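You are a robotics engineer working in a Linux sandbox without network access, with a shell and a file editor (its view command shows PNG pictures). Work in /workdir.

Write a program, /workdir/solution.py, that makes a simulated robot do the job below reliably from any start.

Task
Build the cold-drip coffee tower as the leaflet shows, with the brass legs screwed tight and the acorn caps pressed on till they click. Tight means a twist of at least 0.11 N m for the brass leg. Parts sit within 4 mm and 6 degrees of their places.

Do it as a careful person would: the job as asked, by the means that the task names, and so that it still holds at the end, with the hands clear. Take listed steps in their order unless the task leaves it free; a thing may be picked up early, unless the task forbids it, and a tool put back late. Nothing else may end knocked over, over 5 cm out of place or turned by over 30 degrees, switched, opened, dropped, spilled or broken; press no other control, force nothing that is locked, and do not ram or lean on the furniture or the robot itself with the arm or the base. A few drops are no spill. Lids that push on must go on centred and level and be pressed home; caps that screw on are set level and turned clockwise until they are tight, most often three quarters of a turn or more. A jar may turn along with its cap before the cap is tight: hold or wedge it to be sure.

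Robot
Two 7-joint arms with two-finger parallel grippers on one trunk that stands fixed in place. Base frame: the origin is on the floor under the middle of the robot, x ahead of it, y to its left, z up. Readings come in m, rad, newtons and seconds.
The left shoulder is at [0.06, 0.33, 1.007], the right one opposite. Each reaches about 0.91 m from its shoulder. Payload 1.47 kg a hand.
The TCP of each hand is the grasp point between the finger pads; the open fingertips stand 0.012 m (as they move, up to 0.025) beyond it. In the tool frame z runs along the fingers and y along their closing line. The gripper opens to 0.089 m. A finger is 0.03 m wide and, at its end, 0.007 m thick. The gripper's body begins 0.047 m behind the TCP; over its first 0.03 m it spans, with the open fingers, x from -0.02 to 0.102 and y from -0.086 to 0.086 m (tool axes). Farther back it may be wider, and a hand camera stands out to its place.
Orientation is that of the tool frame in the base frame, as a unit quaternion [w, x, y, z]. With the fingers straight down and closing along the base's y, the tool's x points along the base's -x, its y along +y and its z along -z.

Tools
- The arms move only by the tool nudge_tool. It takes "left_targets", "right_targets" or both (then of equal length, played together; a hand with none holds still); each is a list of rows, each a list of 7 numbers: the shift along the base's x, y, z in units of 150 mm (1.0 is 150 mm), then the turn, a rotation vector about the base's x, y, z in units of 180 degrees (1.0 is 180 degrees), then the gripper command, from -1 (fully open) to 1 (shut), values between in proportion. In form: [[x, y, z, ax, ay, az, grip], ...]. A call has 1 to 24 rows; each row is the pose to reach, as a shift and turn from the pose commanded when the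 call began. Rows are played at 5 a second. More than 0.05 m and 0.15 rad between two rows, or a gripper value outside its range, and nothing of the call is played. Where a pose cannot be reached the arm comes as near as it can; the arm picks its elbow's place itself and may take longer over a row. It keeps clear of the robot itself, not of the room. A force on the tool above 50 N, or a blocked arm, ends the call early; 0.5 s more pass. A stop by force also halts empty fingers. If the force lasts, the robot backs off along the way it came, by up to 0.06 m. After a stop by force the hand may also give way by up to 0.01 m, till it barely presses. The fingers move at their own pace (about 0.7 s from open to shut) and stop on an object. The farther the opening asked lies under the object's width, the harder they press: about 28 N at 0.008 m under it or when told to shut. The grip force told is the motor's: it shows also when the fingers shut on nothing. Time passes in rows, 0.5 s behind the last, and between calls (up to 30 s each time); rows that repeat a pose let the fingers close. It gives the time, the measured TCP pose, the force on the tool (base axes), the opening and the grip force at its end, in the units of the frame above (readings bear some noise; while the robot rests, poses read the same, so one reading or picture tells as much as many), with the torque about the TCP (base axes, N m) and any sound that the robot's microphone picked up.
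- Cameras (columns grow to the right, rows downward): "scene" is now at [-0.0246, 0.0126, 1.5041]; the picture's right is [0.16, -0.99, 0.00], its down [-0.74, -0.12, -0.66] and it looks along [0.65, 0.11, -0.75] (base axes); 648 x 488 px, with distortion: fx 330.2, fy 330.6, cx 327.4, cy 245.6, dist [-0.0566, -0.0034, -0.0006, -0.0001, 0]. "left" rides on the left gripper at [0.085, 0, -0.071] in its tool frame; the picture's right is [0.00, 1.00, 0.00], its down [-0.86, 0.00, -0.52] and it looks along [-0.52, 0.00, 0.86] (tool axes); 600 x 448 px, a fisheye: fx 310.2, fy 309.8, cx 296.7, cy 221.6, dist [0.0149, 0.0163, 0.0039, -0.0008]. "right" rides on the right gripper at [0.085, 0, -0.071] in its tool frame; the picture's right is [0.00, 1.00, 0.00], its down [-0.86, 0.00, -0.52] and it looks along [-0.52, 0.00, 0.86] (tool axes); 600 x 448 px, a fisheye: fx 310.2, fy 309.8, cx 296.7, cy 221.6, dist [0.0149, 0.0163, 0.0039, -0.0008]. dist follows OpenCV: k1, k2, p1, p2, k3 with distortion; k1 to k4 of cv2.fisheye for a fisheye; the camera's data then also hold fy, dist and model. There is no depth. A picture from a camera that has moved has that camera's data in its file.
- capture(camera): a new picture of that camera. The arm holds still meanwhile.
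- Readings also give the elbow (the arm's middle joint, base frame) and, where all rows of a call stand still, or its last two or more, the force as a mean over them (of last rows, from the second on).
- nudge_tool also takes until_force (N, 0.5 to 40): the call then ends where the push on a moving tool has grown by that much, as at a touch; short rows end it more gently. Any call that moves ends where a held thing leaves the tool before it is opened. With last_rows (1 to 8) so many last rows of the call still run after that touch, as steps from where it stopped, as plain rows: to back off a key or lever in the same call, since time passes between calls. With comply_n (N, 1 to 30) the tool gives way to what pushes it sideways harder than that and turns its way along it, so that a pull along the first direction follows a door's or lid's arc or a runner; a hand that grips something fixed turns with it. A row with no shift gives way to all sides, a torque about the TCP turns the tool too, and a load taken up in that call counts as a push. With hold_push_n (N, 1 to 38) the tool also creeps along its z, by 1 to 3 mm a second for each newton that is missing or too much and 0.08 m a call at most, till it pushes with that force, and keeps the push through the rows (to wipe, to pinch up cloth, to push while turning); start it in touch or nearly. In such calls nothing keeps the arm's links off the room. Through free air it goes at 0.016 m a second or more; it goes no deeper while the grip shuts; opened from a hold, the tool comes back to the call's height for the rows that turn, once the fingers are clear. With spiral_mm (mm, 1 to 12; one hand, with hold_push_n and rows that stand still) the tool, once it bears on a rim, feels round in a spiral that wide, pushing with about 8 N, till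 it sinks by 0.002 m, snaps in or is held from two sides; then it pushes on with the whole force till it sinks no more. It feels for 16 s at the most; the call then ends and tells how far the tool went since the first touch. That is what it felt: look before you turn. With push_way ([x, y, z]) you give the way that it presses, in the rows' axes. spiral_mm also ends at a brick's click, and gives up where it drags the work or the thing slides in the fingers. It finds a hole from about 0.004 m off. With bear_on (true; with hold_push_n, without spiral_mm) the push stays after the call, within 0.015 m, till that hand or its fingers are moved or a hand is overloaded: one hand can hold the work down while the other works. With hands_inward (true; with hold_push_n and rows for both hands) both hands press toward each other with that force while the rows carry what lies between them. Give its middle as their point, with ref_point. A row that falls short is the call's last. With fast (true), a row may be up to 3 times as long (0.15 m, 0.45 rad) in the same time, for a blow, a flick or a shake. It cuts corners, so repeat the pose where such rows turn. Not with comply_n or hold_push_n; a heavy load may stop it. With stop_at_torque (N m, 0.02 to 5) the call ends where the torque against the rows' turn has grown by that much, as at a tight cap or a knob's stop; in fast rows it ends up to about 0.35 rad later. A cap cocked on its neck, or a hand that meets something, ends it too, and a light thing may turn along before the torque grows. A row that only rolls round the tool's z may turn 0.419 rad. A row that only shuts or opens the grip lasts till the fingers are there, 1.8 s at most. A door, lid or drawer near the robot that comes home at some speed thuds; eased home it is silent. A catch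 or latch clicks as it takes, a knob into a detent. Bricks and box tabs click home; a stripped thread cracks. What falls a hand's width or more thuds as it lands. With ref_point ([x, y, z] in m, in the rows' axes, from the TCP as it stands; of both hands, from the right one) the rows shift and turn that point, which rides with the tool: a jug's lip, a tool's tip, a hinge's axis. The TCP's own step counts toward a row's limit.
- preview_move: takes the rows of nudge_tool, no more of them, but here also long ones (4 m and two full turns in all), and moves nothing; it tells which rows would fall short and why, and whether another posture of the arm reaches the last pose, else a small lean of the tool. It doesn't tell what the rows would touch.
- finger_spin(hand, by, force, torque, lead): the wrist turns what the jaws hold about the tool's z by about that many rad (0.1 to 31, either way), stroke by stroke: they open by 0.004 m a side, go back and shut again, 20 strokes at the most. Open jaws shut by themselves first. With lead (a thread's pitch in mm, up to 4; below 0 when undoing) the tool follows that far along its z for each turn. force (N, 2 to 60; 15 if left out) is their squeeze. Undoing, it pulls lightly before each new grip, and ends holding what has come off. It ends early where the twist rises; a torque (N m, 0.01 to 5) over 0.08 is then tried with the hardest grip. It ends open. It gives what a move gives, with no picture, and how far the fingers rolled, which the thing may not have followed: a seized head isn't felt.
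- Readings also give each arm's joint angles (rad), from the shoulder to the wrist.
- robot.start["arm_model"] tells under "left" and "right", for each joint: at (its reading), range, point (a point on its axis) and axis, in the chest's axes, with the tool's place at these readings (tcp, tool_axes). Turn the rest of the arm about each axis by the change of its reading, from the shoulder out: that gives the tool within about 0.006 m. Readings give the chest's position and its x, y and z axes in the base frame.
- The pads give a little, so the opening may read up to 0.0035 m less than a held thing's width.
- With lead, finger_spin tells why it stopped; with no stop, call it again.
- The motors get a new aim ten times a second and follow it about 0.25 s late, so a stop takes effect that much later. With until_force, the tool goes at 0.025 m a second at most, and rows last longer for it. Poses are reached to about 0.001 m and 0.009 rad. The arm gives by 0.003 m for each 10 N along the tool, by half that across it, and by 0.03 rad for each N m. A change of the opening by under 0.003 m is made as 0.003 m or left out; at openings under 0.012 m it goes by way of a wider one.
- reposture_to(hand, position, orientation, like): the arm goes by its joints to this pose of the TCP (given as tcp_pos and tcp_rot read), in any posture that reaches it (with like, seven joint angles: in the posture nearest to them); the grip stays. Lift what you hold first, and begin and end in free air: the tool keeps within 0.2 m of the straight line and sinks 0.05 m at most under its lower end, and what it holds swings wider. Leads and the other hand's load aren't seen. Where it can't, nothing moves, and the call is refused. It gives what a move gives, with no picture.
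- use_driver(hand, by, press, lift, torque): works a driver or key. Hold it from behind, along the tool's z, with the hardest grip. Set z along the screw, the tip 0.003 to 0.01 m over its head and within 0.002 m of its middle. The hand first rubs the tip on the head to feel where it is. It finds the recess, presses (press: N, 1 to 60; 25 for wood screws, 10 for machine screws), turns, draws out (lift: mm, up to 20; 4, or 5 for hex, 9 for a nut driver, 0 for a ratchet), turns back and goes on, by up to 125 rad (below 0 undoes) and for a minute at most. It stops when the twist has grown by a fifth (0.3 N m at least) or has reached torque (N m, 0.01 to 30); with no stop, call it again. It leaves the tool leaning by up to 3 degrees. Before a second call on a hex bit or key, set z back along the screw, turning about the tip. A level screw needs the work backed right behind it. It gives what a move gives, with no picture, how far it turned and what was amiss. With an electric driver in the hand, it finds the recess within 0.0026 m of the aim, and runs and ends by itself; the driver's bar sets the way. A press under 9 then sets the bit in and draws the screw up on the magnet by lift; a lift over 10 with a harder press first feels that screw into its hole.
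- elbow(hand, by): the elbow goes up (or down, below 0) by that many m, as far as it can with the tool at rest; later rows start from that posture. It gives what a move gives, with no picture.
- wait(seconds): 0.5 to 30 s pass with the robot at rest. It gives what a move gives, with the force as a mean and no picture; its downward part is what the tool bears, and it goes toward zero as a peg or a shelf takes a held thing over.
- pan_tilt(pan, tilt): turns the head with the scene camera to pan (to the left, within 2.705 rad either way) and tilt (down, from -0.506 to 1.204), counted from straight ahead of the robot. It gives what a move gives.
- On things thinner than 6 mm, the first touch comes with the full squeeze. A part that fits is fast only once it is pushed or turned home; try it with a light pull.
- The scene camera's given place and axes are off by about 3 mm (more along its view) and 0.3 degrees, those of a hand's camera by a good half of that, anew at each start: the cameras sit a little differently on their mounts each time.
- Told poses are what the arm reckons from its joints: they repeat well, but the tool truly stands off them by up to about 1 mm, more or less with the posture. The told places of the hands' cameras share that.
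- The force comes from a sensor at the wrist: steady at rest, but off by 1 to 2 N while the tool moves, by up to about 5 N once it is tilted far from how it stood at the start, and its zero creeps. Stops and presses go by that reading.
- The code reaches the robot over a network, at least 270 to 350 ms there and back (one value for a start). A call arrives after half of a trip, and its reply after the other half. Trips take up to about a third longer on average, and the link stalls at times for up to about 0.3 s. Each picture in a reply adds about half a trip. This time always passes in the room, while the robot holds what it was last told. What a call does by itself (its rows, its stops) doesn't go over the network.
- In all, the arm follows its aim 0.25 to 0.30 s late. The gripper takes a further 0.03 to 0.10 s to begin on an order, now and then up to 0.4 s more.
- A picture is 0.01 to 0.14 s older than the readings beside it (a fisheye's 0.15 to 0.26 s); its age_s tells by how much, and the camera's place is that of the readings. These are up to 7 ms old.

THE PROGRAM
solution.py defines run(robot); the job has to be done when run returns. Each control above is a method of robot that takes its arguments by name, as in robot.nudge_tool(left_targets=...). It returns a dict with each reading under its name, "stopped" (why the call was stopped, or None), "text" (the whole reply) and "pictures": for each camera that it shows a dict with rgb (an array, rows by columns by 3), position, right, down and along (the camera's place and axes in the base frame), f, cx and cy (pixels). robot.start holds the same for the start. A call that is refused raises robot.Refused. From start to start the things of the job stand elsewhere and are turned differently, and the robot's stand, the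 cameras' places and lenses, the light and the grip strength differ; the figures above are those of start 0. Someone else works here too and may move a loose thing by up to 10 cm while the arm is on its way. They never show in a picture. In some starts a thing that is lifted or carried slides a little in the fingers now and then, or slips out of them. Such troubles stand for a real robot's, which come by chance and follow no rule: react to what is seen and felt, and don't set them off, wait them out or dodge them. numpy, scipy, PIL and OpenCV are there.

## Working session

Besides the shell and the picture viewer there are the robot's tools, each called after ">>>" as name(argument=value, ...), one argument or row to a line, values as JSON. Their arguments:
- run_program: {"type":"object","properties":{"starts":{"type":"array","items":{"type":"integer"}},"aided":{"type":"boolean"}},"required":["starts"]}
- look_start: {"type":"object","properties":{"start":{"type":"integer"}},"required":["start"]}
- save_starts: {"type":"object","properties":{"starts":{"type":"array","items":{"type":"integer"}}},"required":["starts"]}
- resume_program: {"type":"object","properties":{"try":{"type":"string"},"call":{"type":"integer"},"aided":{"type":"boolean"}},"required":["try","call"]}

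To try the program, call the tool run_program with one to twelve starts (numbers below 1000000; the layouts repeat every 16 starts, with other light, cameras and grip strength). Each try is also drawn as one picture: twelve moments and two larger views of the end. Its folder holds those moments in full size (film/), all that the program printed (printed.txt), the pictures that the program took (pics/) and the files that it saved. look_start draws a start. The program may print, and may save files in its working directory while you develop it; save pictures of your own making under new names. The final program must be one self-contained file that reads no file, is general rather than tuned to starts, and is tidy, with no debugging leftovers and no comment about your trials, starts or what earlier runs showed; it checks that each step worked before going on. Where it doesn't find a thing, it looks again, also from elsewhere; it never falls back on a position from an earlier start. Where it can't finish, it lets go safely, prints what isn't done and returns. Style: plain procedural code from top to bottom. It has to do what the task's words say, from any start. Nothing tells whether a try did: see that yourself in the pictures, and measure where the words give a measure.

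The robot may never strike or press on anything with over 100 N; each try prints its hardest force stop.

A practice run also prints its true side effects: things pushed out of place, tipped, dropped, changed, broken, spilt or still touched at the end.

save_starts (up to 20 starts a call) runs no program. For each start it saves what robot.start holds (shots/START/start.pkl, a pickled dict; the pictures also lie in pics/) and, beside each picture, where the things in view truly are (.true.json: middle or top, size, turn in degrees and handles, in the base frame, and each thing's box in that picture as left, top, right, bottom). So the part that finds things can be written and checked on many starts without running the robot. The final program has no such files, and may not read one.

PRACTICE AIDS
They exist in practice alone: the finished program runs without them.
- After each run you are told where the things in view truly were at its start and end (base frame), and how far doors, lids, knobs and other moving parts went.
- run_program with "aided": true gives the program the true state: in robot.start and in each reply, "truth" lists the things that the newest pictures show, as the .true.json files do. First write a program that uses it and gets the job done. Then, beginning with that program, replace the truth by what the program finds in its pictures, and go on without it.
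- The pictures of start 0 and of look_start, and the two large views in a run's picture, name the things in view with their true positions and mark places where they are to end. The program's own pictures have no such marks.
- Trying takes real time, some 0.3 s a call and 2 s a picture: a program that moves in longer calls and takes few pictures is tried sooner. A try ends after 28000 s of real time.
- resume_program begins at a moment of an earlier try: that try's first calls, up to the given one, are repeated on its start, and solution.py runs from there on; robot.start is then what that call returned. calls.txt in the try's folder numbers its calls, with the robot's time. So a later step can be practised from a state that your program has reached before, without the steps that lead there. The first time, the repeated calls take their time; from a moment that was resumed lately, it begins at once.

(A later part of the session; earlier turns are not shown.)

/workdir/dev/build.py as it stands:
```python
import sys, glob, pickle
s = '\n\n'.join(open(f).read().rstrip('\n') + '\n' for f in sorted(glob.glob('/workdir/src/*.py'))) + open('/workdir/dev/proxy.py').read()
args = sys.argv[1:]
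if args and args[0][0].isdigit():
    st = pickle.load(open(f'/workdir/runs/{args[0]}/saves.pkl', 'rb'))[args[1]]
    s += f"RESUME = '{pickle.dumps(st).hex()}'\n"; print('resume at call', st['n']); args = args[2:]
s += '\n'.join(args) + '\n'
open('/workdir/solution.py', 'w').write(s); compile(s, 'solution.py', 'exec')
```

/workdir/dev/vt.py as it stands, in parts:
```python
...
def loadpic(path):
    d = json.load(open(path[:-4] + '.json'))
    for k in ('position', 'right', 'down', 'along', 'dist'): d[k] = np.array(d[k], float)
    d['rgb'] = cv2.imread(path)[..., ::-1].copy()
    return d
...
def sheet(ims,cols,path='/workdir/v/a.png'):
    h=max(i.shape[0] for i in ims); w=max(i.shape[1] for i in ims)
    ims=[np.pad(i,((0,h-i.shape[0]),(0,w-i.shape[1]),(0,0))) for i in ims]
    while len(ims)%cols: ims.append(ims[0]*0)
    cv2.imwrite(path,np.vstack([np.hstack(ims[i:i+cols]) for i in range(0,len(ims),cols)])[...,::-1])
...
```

>>> run_program(
  starts=[64,65,66,67,68,69,70,71,72,73,74,75],
)

```text
start 64: the program ran to its end; ended at 1211 s after 358 calls; force stops 0; side effects: none; picture: runs/032_start64/film.png
truly, at the start (base frame, m): coffee tower base middle [0.63, 0.106, 0.77], turned -114.0 degrees; wide-hole shelf middle [0.526, 0.47, 0.785], turned -100.0 degrees; narrow-hole shelf middle [0.688, 0.442, 0.785], turned -100.0 degrees; black post middle [0.459, -0.145, 0.819], turned -76.0 degrees; black post middle [0.537, -0.125, 0.819], turned -76.0 degrees; black post middle [0.614, -0.106, 0.819], turned -76.0 degrees; black post middle [0.692, -0.086, 0.819], turned -76.0 degrees; cold brew carafe middle [0.508, -0.316, 0.801], turned -76.0 degrees; grounds cup middle [0.617, -0.299, 0.795], turned -76.0 degrees;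 stem filter middle [0.592, -0.227, 0.802], turned 55.0 degrees; drip tank middle [0.73, -0.257, 0.811], turned -76.0 degrees; drip tank lid middle [0.669, -0.168, 0.777], turned -76.0 degrees; brass leg middle [0.466, 0.343, 0.832], turned -100.0 degrees; brass leg middle [0.544, 0.329, 0.832], turned -100.0 degrees; brass leg middle [0.623, 0.315, 0.832], turned -100.0 degrees; brass leg middle [0.702, 0.302, 0.832], turned -100.0 degrees
truly, at the end (base frame, m): coffee tower base middle [0.502, 0.096, 0.77], turned -114.0 degrees; wide-hole shelf middle [0.501, 0.097, 0.895], turned 66.0 degrees; narrow-hole shelf middle [0.688, 0.442, 0.785], turned -100.0 degrees; black post middle [0.434, 0.063, 0.959], turned -57.0 degrees; black post middle [0.522, 0.024, 0.959], turned -38.0 degrees; black post middle [0.481, 0.169, 0.959], turned -39.0 degrees; black post middle [0.569, 0.13, 0.959], turned -57.0 degrees; cold brew carafe middle [0.501, 0.095, 0.819], turned -11.0 degrees; grounds cup middle [0.502, 0.097, 0.913], turned -13.0 degrees; stem filter middle [0.502, 0.098, 0.924], turned 86.0 degrees; drip tank middle [0.73, -0.257, 0.811], turned -76.0 degrees; drip tank lid middle [0.669, -0.168, 0.777], turned -76.0 degrees; brass leg middle [0.522, 0.024, 0.85], turned -134.0 degrees; brass leg middle [0.569, 0.13, 0.85], turned -122.0 degrees; brass leg middle [0.434, 0.063, 0.85], turned -133.0 degrees; brass leg middle [0.481, 0.169, 0.85], turned -119.0 degrees
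Stopped: the black post cannot be found.
Not done: set posts, lay narrow shelf, press caps, set tank, set lid

start 65: the program ran to its end; ended at 294 s after 82 calls; force stops 0; side effects: none; picture: runs/032_start65/film.png
truly, at the start (base frame, m): coffee tower base middle [0.716, 0.062, 0.77], turned 80.0 degrees; wide-hole shelf middle [0.613, 0.387, 0.785], turned -82.0 degrees; narrow-hole shelf middle [0.776, 0.408, 0.785], turned -82.0 degrees; black post middle [0.56, -0.18, 0.819], turned -81.0 degrees; black post middle [0.639, -0.168, 0.819], turned -81.0 degrees; black post middle [0.718, -0.156, 0.819], turned -81.0 degrees; black post middle [0.797, -0.144, 0.819], turned -81.0 degrees; cold brew carafe middle [0.591, -0.355, 0.801], turned -81.0 degrees; grounds cup middle [0.702, -0.349, 0.795], turned -81.0 degrees; stem filter middle [0.691, -0.257, 0.802], turned -101.0 degrees; drip tank middle [0.818, -0.318, 0.811], turned -81.0 degrees; drip tank lid middle [0.767, -0.224, 0.777], turned -81.0 degrees; brass leg middle [0.594, 0.247, 0.832], turned -82.0 degrees; brass leg middle [0.673, 0.257, 0.832], turned -82.0 degrees; brass leg middle [0.752, 0.268, 0.832], turned -82.0 degrees; brass leg middle [0.832, 0.278, 0.832], turned -82.0 degrees
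truly, at the end (base frame, m): coffee tower base middle [0.596, 0.036, 0.77], turned 78.0 degrees; wide-hole shelf middle [0.613, 0.387, 0.785], turned -82.0 degrees; narrow-hole shelf middle [0.776, 0.408, 0.785], turned -82.0 degrees; black post middle [0.56, -0.18, 0.819], turned -81.0 degrees; black post middle [0.639, -0.168, 0.819], turned -81.0 degrees; black post middle [0.718, -0.156, 0.819], turned -81.0 degrees; black post middle [0.797, -0.144, 0.819], turned -81.0 degrees; cold brew carafe middle [0.591, -0.355, 0.801], turned -81.0 degrees; grounds cup middle [0.702, -0.349, 0.795], turned -81.0 degrees; stem filter middle [0.691, -0.257, 0.802], turned -101.0 degrees; drip tank middle [0.818, -0.318, 0.811], turned -81.0 degrees; drip tank lid middle [0.767, -0.224, 0.777], turned -81.0 degrees; brass leg middle [0.631, -0.03, 0.85], turned -101.0 degrees; brass leg middle [0.673, 0.257, 0.832], turned -82.0 degrees; brass leg middle [0.752, 0.268, 0.832], turned -82.0 degrees; brass leg middle [0.832, 0.278, 0.832], turned -82.0 degrees
Stopped: the left arm cannot reach [ 0.63 -0.03  0.96].
The left hand stays where it is: the left arm cannot reach [ 0.63 -0.03  0.96].
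Not done: screw legs, set carafe, lay wide shelf, set cup, set filter, set posts, lay narrow shelf, press caps, set tank, set lid

start 66: the program ran to its end; ended at 1498 s after 553 calls; force stops 0; side effects: none; picture: runs/032_start66/film.png
truly, at the start (base frame, m): coffee tower base middle [0.702, 0.135, 0.77], turned 109.0 degrees; wide-hole shelf middle [0.552, 0.44, 0.785], turned -83.0 degrees; narrow-hole shelf middle [0.715, 0.462, 0.785], turned -83.0 degrees; black post middle [0.529, -0.04, 0.819], turned -92.0 degrees; black post middle [0.609, -0.042, 0.819], turned -92.0 degrees; black post middle [0.689, -0.045, 0.819], turned -92.0 degrees; black post middle [0.769, -0.047, 0.819], turned -92.0 degrees; cold brew carafe middle [0.528, -0.218, 0.801], turned -92.0 degrees; grounds cup middle [0.638, -0.231, 0.795], turned -92.0 degrees; stem filter middle [0.586, -0.144, 0.802], turned -92.0 degrees; drip tank middle [0.758, -0.222, 0.811], turned -92.0 degrees; drip tank lid middle [0.724, -0.12, 0.777], turned -92.0 degrees; brass leg middle [0.532, 0.301, 0.832], turned -83.0 degrees; brass leg middle [0.611, 0.311, 0.832], turned -83.0 degrees; brass leg middle [0.691, 0.321, 0.832], turned -83.0 degrees; brass leg middle [0.77, 0.332, 0.832], turned -83.0 degrees
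truly, at the end (base frame, m): coffee tower base middle [0.562, 0.131, 0.77], turned 111.0 degrees; wide-hole shelf middle [0.562, 0.131, 0.895], turned 112.0 degrees; narrow-hole shelf middle [0.563, 0.13, 1.002], turned 111.0 degrees; black post middle [0.539, 0.059, 0.959], turned -85.0 degrees; black post middle [0.496, 0.167, 0.959], turned -71.0 degrees; black post middle [0.628, 0.094, 0.959], turned -75.0 degrees; black post middle [0.586, 0.202, 0.959], turned -68.0 degrees; cold brew carafe middle [0.562, 0.13, 0.819], turned 6.0 degrees; grounds cup middle [0.563, 0.131, 0.913], turned -59.0 degrees; stem filter middle [0.563, 0.131, 0.924], turned -68.0 degrees; drip tank middle [0.564, 0.13, 1.034], turned -58.0 degrees; drip tank lid middle [0.564, 0.13, 1.093], turned -67.0 degrees; brass leg middle [0.628, 0.094, 0.85], turned -98.0 degrees; brass leg middle [0.539, 0.059, 0.85], turned -107.0 degrees; brass leg middle [0.586, 0.202, 0.85], turned -92.0 degrees; brass leg middle [0.497, 0.167, 0.85], turned -98.0 degrees
The tower is built.

start 67: the program ran to its end; ended at 1438 s after 547 calls; force stops 0; side effects: none; picture: runs/032_start67/film.png
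truly, at the start (base frame, m): coffee tower base middle [0.658, 0.083, 0.77], turned -6.0 degrees; wide-hole shelf middle [0.531, 0.413, 0.785], turned -87.0 degrees; narrow-hole shelf middle [0.695, 0.422, 0.785], turned -87.0 degrees; black post middle [0.479, -0.117, 0.819], turned -83.0 degrees; black post middle [0.559, -0.108, 0.819], turned -83.0 degrees; black post middle [0.638, -0.098, 0.819], turned -83.0 degrees; black post middle [0.718, -0.088, 0.819], turned -83.0 degrees; cold brew carafe middle [0.506, -0.293, 0.801], turned -83.0 degrees; grounds cup middle [0.617, -0.29, 0.795], turned -83.0 degrees; stem filter middle [0.552, -0.211, 0.802], turned -83.0 degrees; drip tank middle [0.734, -0.262, 0.811], turned -83.0 degrees; drip tank lid middle [0.685, -0.166, 0.777], turned -83.0 degrees; brass leg middle [0.501, 0.275, 0.832], turned -87.0 degrees; brass leg middle [0.58, 0.28, 0.832], turned -87.0 degrees; brass leg middle [0.66, 0.284, 0.832], turned -87.0 degrees; brass leg middle [0.74, 0.289, 0.832], turned -87.0 degrees
truly, at the end (base frame, m): coffee tower base middle [0.543, 0.071, 0.77], turned -5.0 degrees; wide-hole shelf middle [0.544, 0.07, 0.895], turned 175.0 degrees; narrow-hole shelf middle [0.543, 0.07, 1.002], turned 175.0 degrees; black post middle [0.481, 0.027, 0.959], turned -70.0 degrees; black post middle [0.489, 0.123, 0.959], turned -59.0 degrees; black post middle [0.597, 0.018, 0.959], turned -61.0 degrees; black post middle [0.605, 0.113, 0.959], turned -64.0 degrees; cold brew carafe middle [0.542, 0.071, 0.819], turned -93.0 degrees; grounds cup middle [0.544, 0.07, 0.913], turned -48.0 degrees; stem filter middle [0.544, 0.071, 0.924], turned -57.0 degrees; drip tank middle [0.544, 0.07, 1.034], turned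 -50.0 degrees; drip tank lid middle [0.544, 0.07, 1.093], turned -177.0 degrees; brass leg middle [0.597, 0.018, 0.85], turned -107.0 degrees; brass leg middle [0.605, 0.114, 0.85], turned -99.0 degrees; brass leg middle [0.481, 0.028, 0.85], turned -114.0 degrees; brass leg middle [0.489, 0.123, 0.85], turned -105.0 degrees
The tower is built.

start 68: the program ran to its end; ended at 1471 s after 546 calls; force stops 0; side effects: none; picture: runs/032_start68/film.png
truly, at the start (base frame, m): coffee tower base middle [0.702, 0.07, 0.77], turned 11.0 degrees; wide-hole shelf middle [0.611, 0.45, 0.785], turned -92.0 degrees; narrow-hole shelf middle [0.775, 0.443, 0.785], turned -92.0 degrees; black post middle [0.574, -0.12, 0.819], turned -86.0 degrees; black post middle [0.654, -0.114, 0.819], turned -86.0 degrees; black post middle [0.734, -0.108, 0.819], turned -86.0 degrees; black post middle [0.814, -0.103, 0.819], turned -86.0 degrees; cold brew carafe middle [0.592, -0.297, 0.801], turned -86.0 degrees; grounds cup middle [0.702, -0.299, 0.795], turned -86.0 degrees; stem filter middle [0.641, -0.217, 0.802], turned -86.0 degrees; drip tank middle [0.821, -0.278, 0.811], turned -86.0 degrees; drip tank lid middle [0.777, -0.18, 0.777], turned -86.0 degrees; brass leg middle [0.567, 0.316, 0.832], turned -92.0 degrees; brass leg middle [0.647, 0.312, 0.832], turned -92.0 degrees; brass leg middle [0.727, 0.309, 0.832], turned -92.0 degrees; brass leg middle [0.807, 0.306, 0.832], turned -92.0 degrees
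truly, at the end (base frame, m): coffee tower base middle [0.597, 0.053, 0.77], turned 9.0 degrees; wide-hole shelf middle [0.597, 0.053, 0.895], turned -170.0 degrees; narrow-hole shelf middle [0.597, 0.053, 1.002], turned -171.0 degrees; black post middle [0.547, -0.004, 0.959], turned -72.0 degrees; black post middle [0.532, 0.09, 0.959], turned -53.0 degrees; black post middle [0.662, 0.015, 0.959], turned -74.0 degrees; black post middle [0.646, 0.11, 0.959], turned -66.0 degrees; cold brew carafe middle [0.596, 0.053, 0.819], turned -69.0 degrees; grounds cup middle [0.597, 0.052, 0.913], turned -50.0 degrees; stem filter middle [0.597, 0.052, 0.924], turned -62.0 degrees; drip tank middle [0.597, 0.053, 1.034], turned -54.0 degrees; drip tank lid middle [0.597, 0.053, 1.093], turned -63.0 degrees; brass leg middle [0.662, 0.015, 0.85], turned -112.0 degrees; brass leg middle [0.646, 0.11, 0.85], turned -106.0 degrees; brass leg middle [0.547, -0.004, 0.85], turned -123.0 degrees; brass leg middle [0.531, 0.091, 0.85], turned -110.0 degrees
The tower is built.

start 69: the program ran to its end; ended at 1454 s after 535 calls; force stops 0; side effects: none; picture: runs/032_start69/film.png
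truly, at the start (base frame, m): coffee tower base middle [0.633, 0.114, 0.77], turned -146.0 degrees; wide-hole shelf middle [0.525, 0.457, 0.785], turned -89.0 degrees; narrow-hole shelf middle [0.689, 0.46, 0.785], turned -89.0 degrees; black post middle [0.469, -0.091, 0.819], turned -84.0 degrees; black post middle [0.549, -0.083, 0.819], turned -84.0 degrees; black post middle [0.628, -0.074, 0.819], turned -84.0 degrees; black post middle [0.708, -0.065, 0.819], turned -84.0 degrees; cold brew carafe middle [0.494, -0.268, 0.801], turned -84.0 degrees; grounds cup middle [0.604, -0.266, 0.795], turned -84.0 degrees; stem filter middle [0.54, -0.186, 0.802], turned -84.0 degrees; drip tank middle [0.722, -0.24, 0.811], turned -84.0 degrees; drip tank lid middle [0.674, -0.143, 0.777], turned -84.0 degrees; brass leg middle [0.489, 0.32, 0.832], turned -89.0 degrees; brass leg middle [0.569, 0.321, 0.832], turned -89.0 degrees; brass leg middle [0.649, 0.323, 0.832], turned -89.0 degrees; brass leg middle [0.729, 0.324, 0.832], turned -89.0 degrees
truly, at the end (base frame, m): coffee tower base middle [0.529, 0.113, 0.77], turned -146.0 degrees; wide-hole shelf middle [0.53, 0.113, 0.895], turned -146.0 degrees; narrow-hole shelf middle [0.529, 0.113, 1.002], turned -146.0 degrees; black post middle [0.508, 0.041, 0.959], turned -74.0 degrees; black post middle [0.455, 0.121, 0.959], turned -73.0 degrees; black post middle [0.604, 0.105, 0.959], turned -69.0 degrees; black post middle [0.55, 0.185, 0.959], turned -60.0 degrees; cold brew carafe middle [0.529, 0.113, 0.819], turned -60.0 degrees; grounds cup middle [0.53, 0.113, 0.913], turned -52.0 degrees; stem filter middle [0.53, 0.113, 0.924], turned -58.0 degrees; drip tank middle [0.528, 0.115, 1.034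], turned -48.0 degrees; drip tank lid middle [0.528, 0.115, 1.093], turned -58.0 degrees; brass leg middle [0.604, 0.106, 0.85], turned -104.0 degrees; brass leg middle [0.508, 0.041, 0.85], turned -119.0 degrees; brass leg middle [0.55, 0.185, 0.85], turned -98.0 degrees; brass leg middle [0.454, 0.12, 0.85], turned -116.0 degrees
The tower is built.

start 70: the program ran to its end; ended at 1444 s after 545 calls; force stops 0; side effects: none; picture: runs/032_start70/film.png
truly, at the start (base frame, m): coffee tower base middle [0.662, 0.001, 0.77], turned 127.0 degrees; wide-hole shelf middle [0.492, 0.349, 0.785], turned -90.0 degrees; narrow-hole shelf middle [0.656, 0.35, 0.785], turned -90.0 degrees; black post middle [0.479, -0.214, 0.819], turned -88.0 degrees; black post middle [0.559, -0.211, 0.819], turned -88.0 degrees; black post middle [0.638, -0.207, 0.819], turned -88.0 degrees; black post middle [0.718, -0.204, 0.819], turned -88.0 degrees; cold brew carafe middle [0.491, -0.392, 0.801], turned -88.0 degrees; grounds cup middle [0.602, -0.397, 0.795], turned -88.0 degrees; stem filter middle [0.543, -0.313, 0.802], turned -88.0 degrees; drip tank middle [0.721, -0.379, 0.811], turned -88.0 degrees; drip tank lid middle [0.68, -0.28, 0.777], turned -88.0 degrees; brass leg middle [0.454, 0.212, 0.832], turned -90.0 degrees; brass leg middle [0.534, 0.213, 0.832], turned -90.0 degrees; brass leg middle [0.614, 0.213, 0.832], turned -90.0 degrees; brass leg middle [0.694, 0.214, 0.832], turned -90.0 degrees
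truly, at the end (base frame, m): coffee tower base middle [0.515, -0.003, 0.77], turned 131.0 degrees; wide-hole shelf middle [0.515, -0.004, 0.895], turned 130.0 degrees; narrow-hole shelf middle [0.514, -0.003, 1.002], turned -49.0 degrees; black post middle [0.441, 0.01, 0.959], turned -73.0 degrees; black post middle [0.516, -0.078, 0.959], turned -95.0 degrees; black post middle [0.514, 0.073, 0.959], turned -46.0 degrees; black post middle [0.589, -0.016, 0.959], turned -68.0 degrees; cold brew carafe middle [0.516, -0.003, 0.819], turned 48.0 degrees; grounds cup middle [0.514, -0.003, 0.913], turned -44.0 degrees; stem filter middle [0.515, -0.004, 0.924], turned -54.0 degrees; drip tank middle [0.515, -0.002, 1.034], turned -48.0 degrees; drip tank lid middle [0.515, -0.001, 1.093], turned -56.0 degrees; brass leg middle [0.589, -0.016, 0.85], turned -107.0 degrees; brass leg middle [0.516, -0.078, 0.85], turned -116.0 degrees; brass leg middle [0.514, 0.072, 0.85], turned -106.0 degrees; brass leg middle [0.441, 0.01, 0.85], turned -116.0 degrees
The tower is built.

start 71: the program ran to its end; ended at 1455 s after 532 calls; force stops 0; side effects: none; picture: runs/032_start71/film.png
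truly, at the start (base frame, m): coffee tower base middle [0.597, 0.105, 0.77], turned -146.0 degrees; wide-hole shelf middle [0.51, 0.446, 0.785], turned -79.0 degrees; narrow-hole shelf middle [0.671, 0.477, 0.785], turned -79.0 degrees; black post middle [0.474, -0.1, 0.819], turned -89.0 degrees; black post middle [0.554, -0.099, 0.819], turned -89.0 degrees; black post middle [0.634, -0.099, 0.819], turned -89.0 degrees; black post middle [0.714, -0.098, 0.819], turned -89.0 degrees; cold brew carafe middle [0.481, -0.278, 0.801], turned -89.0 degrees; grounds cup middle [0.591, -0.287, 0.795], turned -89.0 degrees; stem filter middle [0.535, -0.202, 0.802], turned -89.0 degrees; drip tank middle [0.711, -0.273, 0.811], turned -89.0 degrees; drip tank lid middle [0.673, -0.172, 0.777], turned -89.0 degrees; brass leg middle [0.498, 0.305, 0.832], turned -79.0 degrees; brass leg middle [0.577, 0.32, 0.832], turned -79.0 degrees; brass leg middle [0.655, 0.336, 0.832], turned -79.0 degrees; brass leg middle [0.734, 0.351, 0.832], turned -79.0 degrees
truly, at the end (base frame, m): coffee tower base middle [0.541, 0.102, 0.77], turned -146.0 degrees; wide-hole shelf middle [0.541, 0.101, 0.895], turned -146.0 degrees; narrow-hole shelf middle [0.541, 0.102, 1.002], turned -146.0 degrees; black post middle [0.52, 0.03, 0.959], turned -81.0 degrees; black post middle [0.466, 0.11, 0.959], turned -78.0 degrees; black post middle [0.616, 0.094, 0.959], turned -74.0 degrees; black post middle [0.563, 0.174, 0.959], turned -63.0 degrees; cold brew carafe middle [0.541, 0.102, 0.819], turned -65.0 degrees; grounds cup middle [0.541, 0.101, 0.913], turned -52.0 degrees; stem filter middle [0.541, 0.101, 0.924], turned -63.0 degrees; drip tank middle [0.541, 0.102, 1.034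], turned -52.0 degrees; drip tank lid middle [0.541, 0.102, 1.093], turned -63.0 degrees; brass leg middle [0.616, 0.094, 0.85], turned -97.0 degrees; brass leg middle [0.519, 0.03, 0.85], turned -108.0 degrees; brass leg middle [0.563, 0.174, 0.85], turned -95.0 degrees; brass leg middle [0.466, 0.11, 0.85], turned -103.0 degrees
The tower is built.

start 72: the program ran to its end; ended at 317 s after 91 calls; force stops 0; side effects: none; picture: runs/032_start72/film.png
truly, at the start (base frame, m): coffee tower base middle [0.71, 0.077, 0.77], turned 26.0 degrees; wide-hole shelf middle [0.605, 0.396, 0.785], turned -84.0 degrees; narrow-hole shelf middle [0.768, 0.413, 0.785], turned -84.0 degrees; black post middle [0.567, -0.158, 0.819], turned -87.0 degrees; black post middle [0.647, -0.153, 0.819], turned -87.0 degrees; black post middle [0.727, -0.148, 0.819], turned -87.0 degrees; black post middle [0.807, -0.144, 0.819], turned -87.0 degrees; cold brew carafe middle [0.583, -0.335, 0.801], turned -87.0 degrees; grounds cup middle [0.693, -0.339, 0.795], turned -87.0 degrees; stem filter middle [0.665, -0.255, 0.802], turned -128.0 degrees; drip tank middle [0.812, -0.319, 0.811], turned -87.0 degrees; drip tank lid middle [0.769, -0.22, 0.777], turned -87.0 degrees; brass leg middle [0.581, 0.257, 0.832], turned -84.0 degrees; brass leg middle [0.66, 0.265, 0.832], turned -84.0 degrees; brass leg middle [0.74, 0.273, 0.832], turned -84.0 degrees; brass leg middle [0.819, 0.281, 0.832], turned -84.0 degrees
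truly, at the end (base frame, m): coffee tower base middle [0.609, 0.044, 0.77], turned 26.0 degrees; wide-hole shelf middle [0.605, 0.396, 0.785], turned -84.0 degrees; narrow-hole shelf middle [0.768, 0.413, 0.785], turned -84.0 degrees; black post middle [0.567, -0.158, 0.819], turned -87.0 degrees; black post middle [0.647, -0.153, 0.819], turned -87.0 degrees; black post middle [0.727, -0.148, 0.819], turned -87.0 degrees; black post middle [0.807, -0.144, 0.819], turned -87.0 degrees; cold brew carafe middle [0.583, -0.335, 0.801], turned -87.0 degrees; grounds cup middle [0.693, -0.339, 0.795], turned -87.0 degrees; stem filter middle [0.665, -0.255, 0.802], turned -128.0 degrees; drip tank middle [0.812, -0.319, 0.811], turned -87.0 degrees; drip tank lid middle [0.769, -0.22, 0.777], turned -87.0 degrees; brass leg middle [0.683, 0.027, 0.85], turned -95.0 degrees; brass leg middle [0.66, 0.265, 0.832], turned -84.0 degrees; brass leg middle [0.74, 0.273, 0.832], turned -84.0 degrees; brass leg middle [0.819, 0.281, 0.832], turned -84.0 degrees
Stopped: the left arm cannot reach [0.68 0.03 0.96].
The left hand stays where it is: the left arm cannot reach [0.68 0.03 0.96].
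Not done: screw legs, set carafe, lay wide shelf, set cup, set filter, set posts, lay narrow shelf, press caps, set tank, set lid

start 73: the program ran to its end; ended at 1492 s after 563 calls; force stops 0; side effects: none; picture: runs/032_start73/film.png
truly, at the start (base frame, m): coffee tower base middle [0.605, 0.107, 0.77], turned -111.0 degrees; wide-hole shelf middle [0.495, 0.433, 0.785], turned -92.0 degrees; narrow-hole shelf middle [0.659, 0.428, 0.785], turned -92.0 degrees; black post middle [0.465, -0.112, 0.819], turned -87.0 degrees; black post middle [0.545, -0.108, 0.819], turned -87.0 degrees; black post middle [0.625, -0.104, 0.819], turned -87.0 degrees; black post middle [0.705, -0.1, 0.819], turned -87.0 degrees; cold brew carafe middle [0.479, -0.289, 0.801], turned -87.0 degrees; grounds cup middle [0.589, -0.294, 0.795], turned -87.0 degrees; stem filter middle [0.551, -0.166, 0.802], turned 85.0 degrees; drip tank middle [0.709, -0.275, 0.811], turned -87.0 degrees; drip tank lid middle [0.667, -0.176, 0.777], turned -87.0 degrees; brass leg middle [0.453, 0.298, 0.832], turned -92.0 degrees; brass leg middle [0.533, 0.295, 0.832], turned -92.0 degrees; brass leg middle [0.612, 0.293, 0.832], turned -92.0 degrees; brass leg middle [0.692, 0.29, 0.832], turned -92.0 degrees
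truly, at the end (base frame, m): coffee tower base middle [0.506, 0.099, 0.77], turned -111.0 degrees; wide-hole shelf middle [0.506, 0.099, 0.895], turned 70.0 degrees; narrow-hole shelf middle [0.506, 0.098, 1.002], turned 69.0 degrees; black post middle [0.441, 0.061, 0.959], turned -70.0 degrees; black post middle [0.531, 0.028, 0.959], turned -83.0 degrees; black post middle [0.481, 0.169, 0.959], turned -47.0 degrees; black post middle [0.571, 0.136, 0.959], turned -64.0 degrees; cold brew carafe middle [0.506, 0.099, 0.819], turned -26.0 degrees; grounds cup middle [0.506, 0.099, 0.913], turned -47.0 degrees; stem filter middle [0.506, 0.099, 0.924], turned 77.0 degrees; drip tank middle [0.507, 0.098, 1.034], turned -48.0 degrees; drip tank lid middle [0.507, 0.098, 1.093], turned -31.0 degrees; brass leg middle [0.53, 0.027, 0.85], turned -118.0 degrees; brass leg middle [0.571, 0.136, 0.85], turned -105.0 degrees; brass leg middle [0.441, 0.061, 0.85], turned -118.0 degrees; brass leg middle [0.481, 0.17, 0.85], turned -94.0 degrees
The tower is built.

start 74: the program ran to its end; ended at 1401 s after 527 calls; force stops 0; side effects: none; picture: runs/032_start74/film.png
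truly, at the start (base frame, m): coffee tower base middle [0.583, 0.004, 0.77], turned 49.0 degrees; wide-hole shelf middle [0.494, 0.368, 0.785], turned -92.0 degrees; narrow-hole shelf middle [0.658, 0.362, 0.785], turned -92.0 degrees; black post middle [0.48, -0.2, 0.819], turned -84.0 degrees; black post middle [0.56, -0.192, 0.819], turned -84.0 degrees; black post middle [0.639, -0.185, 0.819], turned -84.0 degrees; black post middle [0.719, -0.177, 0.819], turned -84.0 degrees; cold brew carafe middle [0.503, -0.377, 0.801], turned -84.0 degrees; grounds cup middle [0.613, -0.376, 0.795], turned -84.0 degrees; stem filter middle [0.55, -0.296, 0.802], turned -84.0 degrees; drip tank middle [0.731, -0.351, 0.811], turned -84.0 degrees; drip tank lid middle [0.684, -0.255, 0.777], turned -84.0 degrees; brass leg middle [0.451, 0.234, 0.832], turned -92.0 degrees; brass leg middle [0.531, 0.231, 0.832], turned -92.0 degrees; brass leg middle [0.611, 0.228, 0.832], turned -92.0 degrees; brass leg middle [0.691, 0.225, 0.832], turned -92.0 degrees
truly, at the end (base frame, m): coffee tower base middle [0.507, 0.015, 0.77], turned 50.0 degrees; wide-hole shelf middle [0.507, 0.014, 0.895], turned -130.0 degrees; narrow-hole shelf middle [0.507, 0.015, 1.002], turned -130.0 degrees; black post middle [0.433, 0.002, 0.959], turned -60.0 degrees; black post middle [0.506, -0.06, 0.959], turned -58.0 degrees; black post middle [0.507, 0.09, 0.959], turned -56.0 degrees; black post middle [0.581, 0.028, 0.959], turned -63.0 degrees; cold brew carafe middle [0.507, 0.015, 0.819], turned -29.0 degrees; grounds cup middle [0.507, 0.015, 0.913], turned -42.0 degrees; stem filter middle [0.506, 0.015, 0.924], turned -51.0 degrees; drip tank middle [0.507, 0.016, 1.034],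 turned -45.0 degrees; drip tank lid middle [0.507, 0.016, 1.093], turned -54.0 degrees; brass leg middle [0.581, 0.028, 0.85], turned -107.0 degrees; brass leg middle [0.506, -0.06, 0.85], turned -116.0 degrees; brass leg middle [0.508, 0.09, 0.85], turned -107.0 degrees; brass leg middle [0.433, 0.002, 0.85], turned -122.0 degrees
The tower is built.

start 75: the program ran to its end; ended at 1438 s after 545 calls; force stops 0; side effects: none; picture: runs/032_start75/film.png
truly, at the start (base frame, m): coffee tower base middle [0.662, 0.045, 0.77], turned 83.0 degrees; wide-hole shelf middle [0.585, 0.401, 0.785], turned -95.0 degrees; narrow-hole shelf middle [0.748, 0.386, 0.785], turned -95.0 degrees; black post middle [0.529, -0.175, 0.819], turned -85.0 degrees; black post middle [0.609, -0.168, 0.819], turned -85.0 degrees; black post middle [0.689, -0.161, 0.819], turned -85.0 degrees; black post middle [0.768, -0.154, 0.819], turned -85.0 degrees; cold brew carafe middle [0.55, -0.351, 0.801], turned -85.0 degrees; grounds cup middle [0.66, -0.352, 0.795], turned -85.0 degrees; stem filter middle [0.598, -0.271, 0.802], turned -85.0 degrees; drip tank middle [0.779, -0.328, 0.811], turned -85.0 degrees; drip tank lid middle [0.733, -0.231, 0.777], turned -85.0 degrees; brass leg middle [0.535, 0.269, 0.832], turned -95.0 degrees; brass leg middle [0.614, 0.262, 0.832], turned -95.0 degrees; brass leg middle [0.694, 0.254, 0.832], turned -95.0 degrees; brass leg middle [0.774, 0.247, 0.832], turned -95.0 degrees
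truly, at the end (base frame, m): coffee tower base middle [0.582, 0.049, 0.77], turned 83.0 degrees; wide-hole shelf middle [0.582, 0.05, 0.895], turned 83.0 degrees; narrow-hole shelf middle [0.582, 0.05, 1.002], turned 83.0 degrees; black post middle [0.527, -0.002, 0.959], turned -69.0 degrees; black post middle [0.623, -0.014, 0.959], turned -72.0 degrees; black post middle [0.541, 0.113, 0.959], turned -69.0 degrees; black post middle [0.637, 0.101, 0.959], turned -62.0 degrees; cold brew carafe middle [0.582, 0.049, 0.819], turned -1.0 degrees; grounds cup middle [0.583, 0.05, 0.913], turned -47.0 degrees; stem filter middle [0.583, 0.049, 0.924], turned -55.0 degrees; drip tank middle [0.582, 0.05, 1.034], turned -49.0 degrees; drip tank lid middle [0.582, 0.049, 1.093], turned -58.0 degrees; brass leg middle [0.623, -0.014, 0.85], turned -117.0 degrees; brass leg middle [0.637, 0.101, 0.85], turned -108.0 degrees; brass leg middle [0.528, -0.003, 0.85], turned -118.0 degrees; brass leg middle [0.541, 0.113, 0.85], turned -105.0 degrees
The tower is built.
```

```bash
cd /workdir; ls runs/032_start65 runs/032_start64; tail -8 runs/032_start65/calls.txt | cut -c1-300; tail -6 runs/032_start72/calls.txt | cut -c1-300; ls runs/032_start64/pics | tail -14; tail -22 runs/032_start64/calls.txt | cut -c1-120
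```

```text
runs/032_start64:
calls.txt
film
film.png
pics
printed.txt
solution.py

runs/032_start65:
calls.txt
film
film.png
pics
printed.txt
solution.py
75 251.8 s finger_spin
76 285.9 s finger_spin
77 287.0 s nudge_tool
78 289.1 s nudge_tool
79 290.4 s nudge_tool
80 291.6 s nudge_tool
81 292.8 s nudge_tool
82 294.2 s nudge_tool
86 308.5 s nudge_tool
87 310.7 s nudge_tool
88 312.1 s nudge_tool
89 313.5 s nudge_tool
90 314.7 s nudge_tool
91 316.3 s nudge_tool
375_right.json
375_right.png
377_right.json
377_right.png
387_right.json
387_right.png
389_right.json
389_right.png
391_right.json
391_right.png
393_right.json
393_right.png
396_right.json
396_right.png
337 1079.6 s capture
338 1081.8 s nudge_tool
339 1083.1 s nudge_tool
340 1085.2 s nudge_tool
341 1087.2 s nudge_tool
342 1105.7 s nudge_tool
343 1107.1 s nudge_tool
344 1108.4 s nudge_tool
345 1110.5 s nudge_tool
346 1111.0 s capture
347 1113.5 s nudge_tool
348 1113.9 s capture
349 1116.7 s nudge_tool
350 1117.0 s capture
351 1136.8 s nudge_tool
352 1137.2 s capture
353 1170.3 s nudge_tool
354 1170.7 s capture
355 1202.2 s nudge_tool
356 1203.7 s nudge_tool
357 1205.4 s nudge_tool
358 1210.3 s nudge_tool
```

```bash
cd /workdir && cat > /tmp/p1.py <<'E'
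exec(open('/workdir/dev/vt.py').read())
F=[f for f in sorted(glob.glob('/workdir/runs/032_start64/pics/*.png'), key=lambda f: int(os.path.basename(f).split('_')[0]))][-9:]
print([os.path.basename(f) for f in F])
for f in F: p=loadpic(f); print(p['position'],p['along'])
sheet([cv2.resize(loadpic(f)['rgb'],None,fx=0.8,fy=0.8) for f in F],3)
E
python3 /tmp/p1.py
```

```text
['367_right.png', '371_right.png', '375_right.png', '377_right.png', '387_right.png', '389_right.png', '391_right.png', '393_right.png', '396_right.png']
[ 0.5381 -0.1075  0.9929] [-0.4648 -0.2192 -0.8579]
[ 0.5389 -0.1082  0.9107] [-0.4738 -0.215  -0.854 ]
[ 0.5372 -0.1078  0.9516] [-0.4643 -0.2188 -0.8583]
[0.4975 0.1279 1.106 ] [-0.3525 -0.3755 -0.8571]
[0.4945 0.1251 1.1331] [-0.3591 -0.3616 -0.8604]
[0.4484 0.1127 1.1637] [-0.1557 -0.1865 -0.97  ]
[0.3804 0.1983 1.1631] [-0.1237 -0.207  -0.9705]
[0.3898 0.0311 1.163 ] [-0.1604 -0.1767 -0.9711]
[0.5233 0.1079 1.1633] [-0.1762 -0.1705 -0.9694]
```

View /workdir/v/a.png

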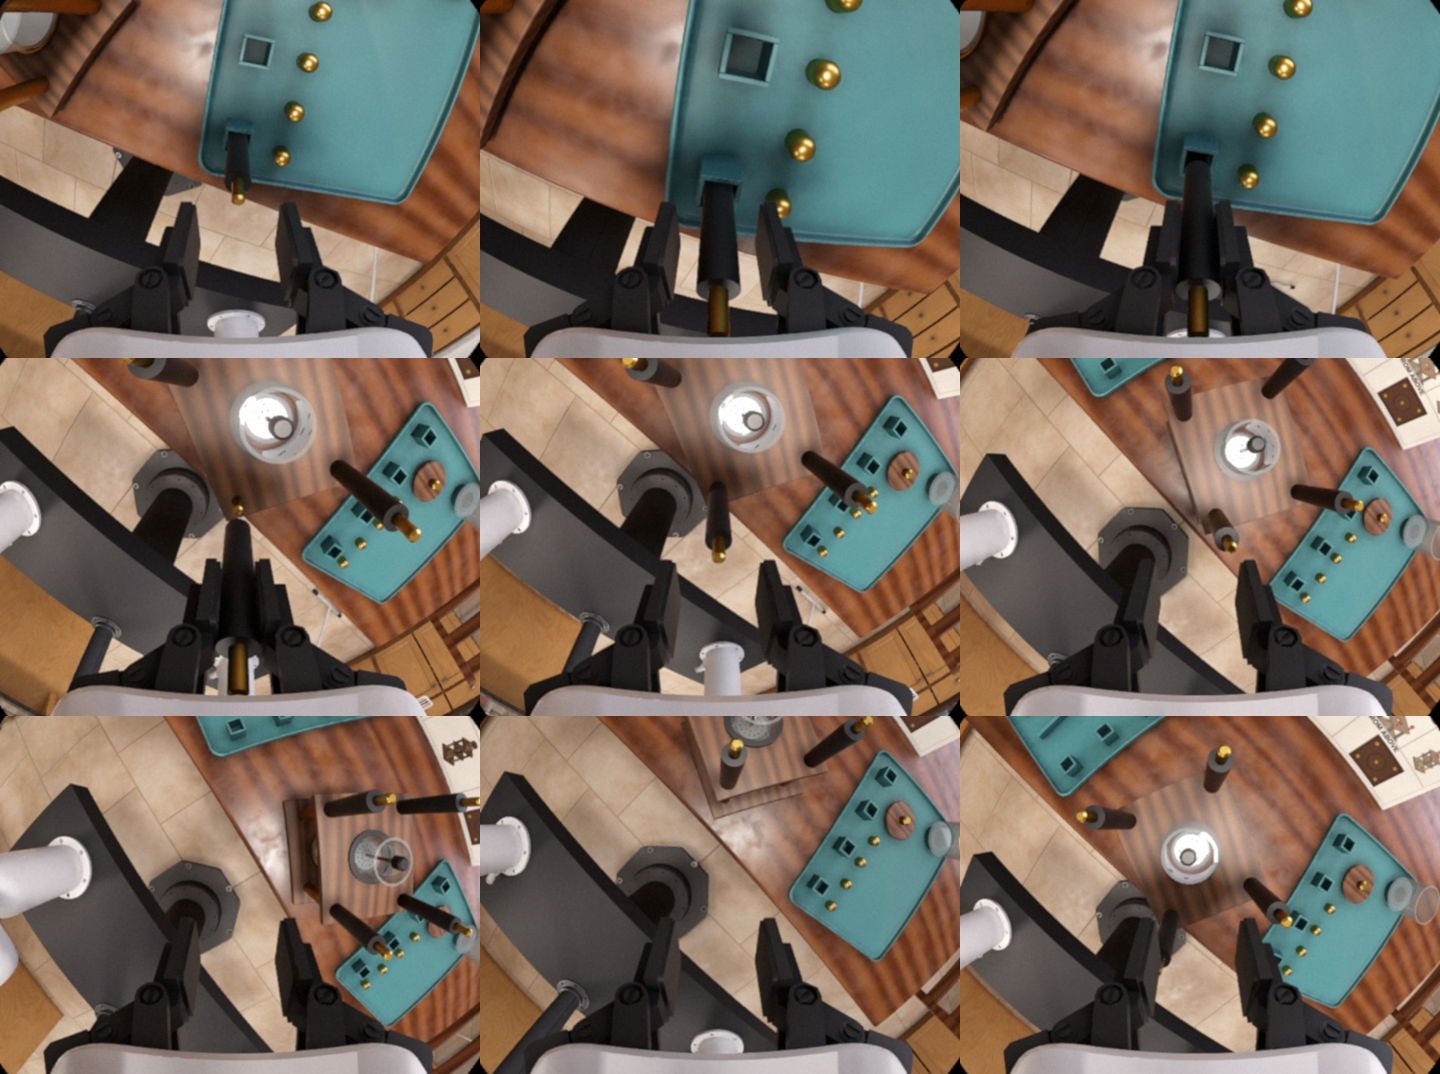

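```bash
cd /workdir && python3 dev/build.py
```

```text
(no output)
```

>>> run_program(
  starts=[64,65,72],
  aided=true,
)

```text
start 64: the program ran to its end; ended at 1487 s after 539 calls; force stops 0; side effects: none; picture: runs/033_start64/film.png
truly, at the start (base frame, m): coffee tower base middle [0.63, 0.106, 0.77], turned -114.0 degrees; wide-hole shelf middle [0.526, 0.47, 0.785], turned -100.0 degrees; narrow-hole shelf middle [0.688, 0.442, 0.785], turned -100.0 degrees; black post middle [0.459, -0.145, 0.819], turned -76.0 degrees; black post middle [0.537, -0.125, 0.819], turned -76.0 degrees; black post middle [0.614, -0.106, 0.819], turned -76.0 degrees; black post middle [0.692, -0.086, 0.819], turned -76.0 degrees; cold brew carafe middle [0.508, -0.316, 0.801], turned -76.0 degrees; grounds cup middle [0.617, -0.299, 0.795], turned -76.0 degrees; stem filter middle [0.592, -0.227, 0.802], turned 55.0 degrees; drip tank middle [0.73, -0.257, 0.811], turned -76.0 degrees; drip tank lid middle [0.669, -0.168, 0.777], turned -76.0 degrees; brass leg middle [0.466, 0.343, 0.832], turned -100.0 degrees; brass leg middle [0.544, 0.329, 0.832], turned -100.0 degrees; brass leg middle [0.623, 0.315, 0.832], turned -100.0 degrees; brass leg middle [0.702, 0.302, 0.832], turned -100.0 degrees
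truly, at the end (base frame, m): coffee tower base middle [0.502, 0.097, 0.77], turned -114.0 degrees; wide-hole shelf middle [0.502, 0.097, 0.895], turned 66.0 degrees; narrow-hole shelf middle [0.502, 0.097, 1.002], turned 65.0 degrees; black post middle [0.434, 0.064, 0.959], turned -54.0 degrees; black post middle [0.521, 0.024, 0.959], turned -85.0 degrees; black post middle [0.482, 0.17, 0.959], turned -36.0 degrees; black post middle [0.57, 0.13, 0.959], turned -55.0 degrees; cold brew carafe middle [0.502, 0.097, 0.819], turned -10.0 degrees; grounds cup middle [0.502, 0.097, 0.913], turned -12.0 degrees; stem filter middle [0.501, 0.098, 0.924], turned 87.0 degrees; drip tank middle [0.502, 0.098, 1.034], turned -37.0 degrees; drip tank lid middle [0.501, 0.097, 1.093], turned -46.0 degrees; brass leg middle [0.522, 0.024, 0.85], turned -136.0 degrees; brass leg middle [0.569, 0.13, 0.85], turned -122.0 degrees; brass leg middle [0.434, 0.064, 0.85], turned -132.0 degrees; brass leg middle [0.482, 0.169, 0.85], turned -110.0 degrees
The tower is built.

start 65: the program ran to its end; ended at 1457 s after 553 calls; force stops 0; side effects: none; picture: runs/033_start65/film.png
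truly, at the start (base frame, m): coffee tower base middle [0.716, 0.062, 0.77], turned 80.0 degrees; wide-hole shelf middle [0.613, 0.387, 0.785], turned -82.0 degrees; narrow-hole shelf middle [0.776, 0.408, 0.785], turned -82.0 degrees; black post middle [0.56, -0.18, 0.819], turned -81.0 degrees; black post middle [0.639, -0.168, 0.819], turned -81.0 degrees; black post middle [0.718, -0.156, 0.819], turned -81.0 degrees; black post middle [0.797, -0.144, 0.819], turned -81.0 degrees; cold brew carafe middle [0.591, -0.355, 0.801], turned -81.0 degrees; grounds cup middle [0.702, -0.349, 0.795], turned -81.0 degrees; stem filter middle [0.691, -0.257, 0.802], turned -101.0 degrees; drip tank middle [0.818, -0.318, 0.811], turned -81.0 degrees; drip tank lid middle [0.767, -0.224, 0.777], turned -81.0 degrees; brass leg middle [0.594, 0.247, 0.832], turned -82.0 degrees; brass leg middle [0.673, 0.257, 0.832], turned -82.0 degrees; brass leg middle [0.752, 0.268, 0.832], turned -82.0 degrees; brass leg middle [0.832, 0.278, 0.832], turned -82.0 degrees
truly, at the end (base frame, m): coffee tower base middle [0.598, 0.037, 0.77], turned 78.0 degrees; wide-hole shelf middle [0.599, 0.036, 0.895], turned -101.0 degrees; narrow-hole shelf middle [0.599, 0.036, 1.002], turned -102.0 degrees; black post middle [0.539, -0.01, 0.959], turned -64.0 degrees; black post middle [0.633, -0.03, 0.959], turned -69.0 degrees; black post middle [0.563, 0.103, 0.959], turned -67.0 degrees; black post middle [0.657, 0.084, 0.959], turned -60.0 degrees; cold brew carafe middle [0.599, 0.036, 0.819], turned 1.0 degrees; grounds cup middle [0.598, 0.036, 0.913], turned -45.0 degrees; stem filter middle [0.597, 0.036, 0.924], turned -73.0 degrees; drip tank middle [0.6, 0.036, 1.034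], turned -48.0 degrees; drip tank lid middle [0.6, 0.036, 1.093], turned -56.0 degrees; brass leg middle [0.633, -0.03, 0.85], turned -103.0 degrees; brass leg middle [0.657, 0.084, 0.85], turned -96.0 degrees; brass leg middle [0.539, -0.011, 0.85], turned -110.0 degrees; brass leg middle [0.563, 0.103, 0.85], turned -99.0 degrees
The tower is built.

start 72: the program ran to its end; ended at 1511 s after 553 calls; force stops 0; side effects: none; picture: runs/033_start72/film.png
truly, at the start (base frame, m): coffee tower base middle [0.71, 0.077, 0.77], turned 26.0 degrees; wide-hole shelf middle [0.605, 0.396, 0.785], turned -84.0 degrees; narrow-hole shelf middle [0.768, 0.413, 0.785], turned -84.0 degrees; black post middle [0.567, -0.158, 0.819], turned -87.0 degrees; black post middle [0.647, -0.153, 0.819], turned -87.0 degrees; black post middle [0.727, -0.148, 0.819], turned -87.0 degrees; black post middle [0.807, -0.144, 0.819], turned -87.0 degrees; cold brew carafe middle [0.583, -0.335, 0.801], turned -87.0 degrees; grounds cup middle [0.693, -0.339, 0.795], turned -87.0 degrees; stem filter middle [0.665, -0.255, 0.802], turned -128.0 degrees; drip tank middle [0.812, -0.319, 0.811], turned -87.0 degrees; drip tank lid middle [0.769, -0.22, 0.777], turned -87.0 degrees; brass leg middle [0.581, 0.257, 0.832], turned -84.0 degrees; brass leg middle [0.66, 0.265, 0.832], turned -84.0 degrees; brass leg middle [0.74, 0.273, 0.832], turned -84.0 degrees; brass leg middle [0.819, 0.281, 0.832], turned -84.0 degrees
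truly, at the end (base frame, m): coffee tower base middle [0.609, 0.045, 0.77], turned 26.0 degrees; wide-hole shelf middle [0.609, 0.044, 0.895], turned 26.0 degrees; narrow-hole shelf middle [0.609, 0.045, 1.002], turned -154.0 degrees; black post middle [0.578, -0.024, 0.959], turned -75.0 degrees; black post middle [0.537, 0.063, 0.959], turned -75.0 degrees; black post middle [0.683, 0.026, 0.959], turned -74.0 degrees; black post middle [0.641, 0.113, 0.959], turned -64.0 degrees; cold brew carafe middle [0.61, 0.045, 0.819], turned -63.0 degrees; grounds cup middle [0.61, 0.044, 0.913], turned -41.0 degrees; stem filter middle [0.61, 0.044, 0.924], turned -102.0 degrees; drip tank middle [0.61, 0.044, 1.034], turned -53.0 degrees; drip tank lid middle [0.61, 0.044, 1.093], turned -62.0 degrees; brass leg middle [0.682, 0.027, 0.85], turned -100.0 degrees; brass leg middle [0.578, -0.024, 0.85], turned -109.0 degrees; brass leg middle [0.641, 0.113, 0.85], turned -96.0 degrees; brass leg middle [0.536, 0.063, 0.85], turned -108.0 degrees
The tower is built.
```

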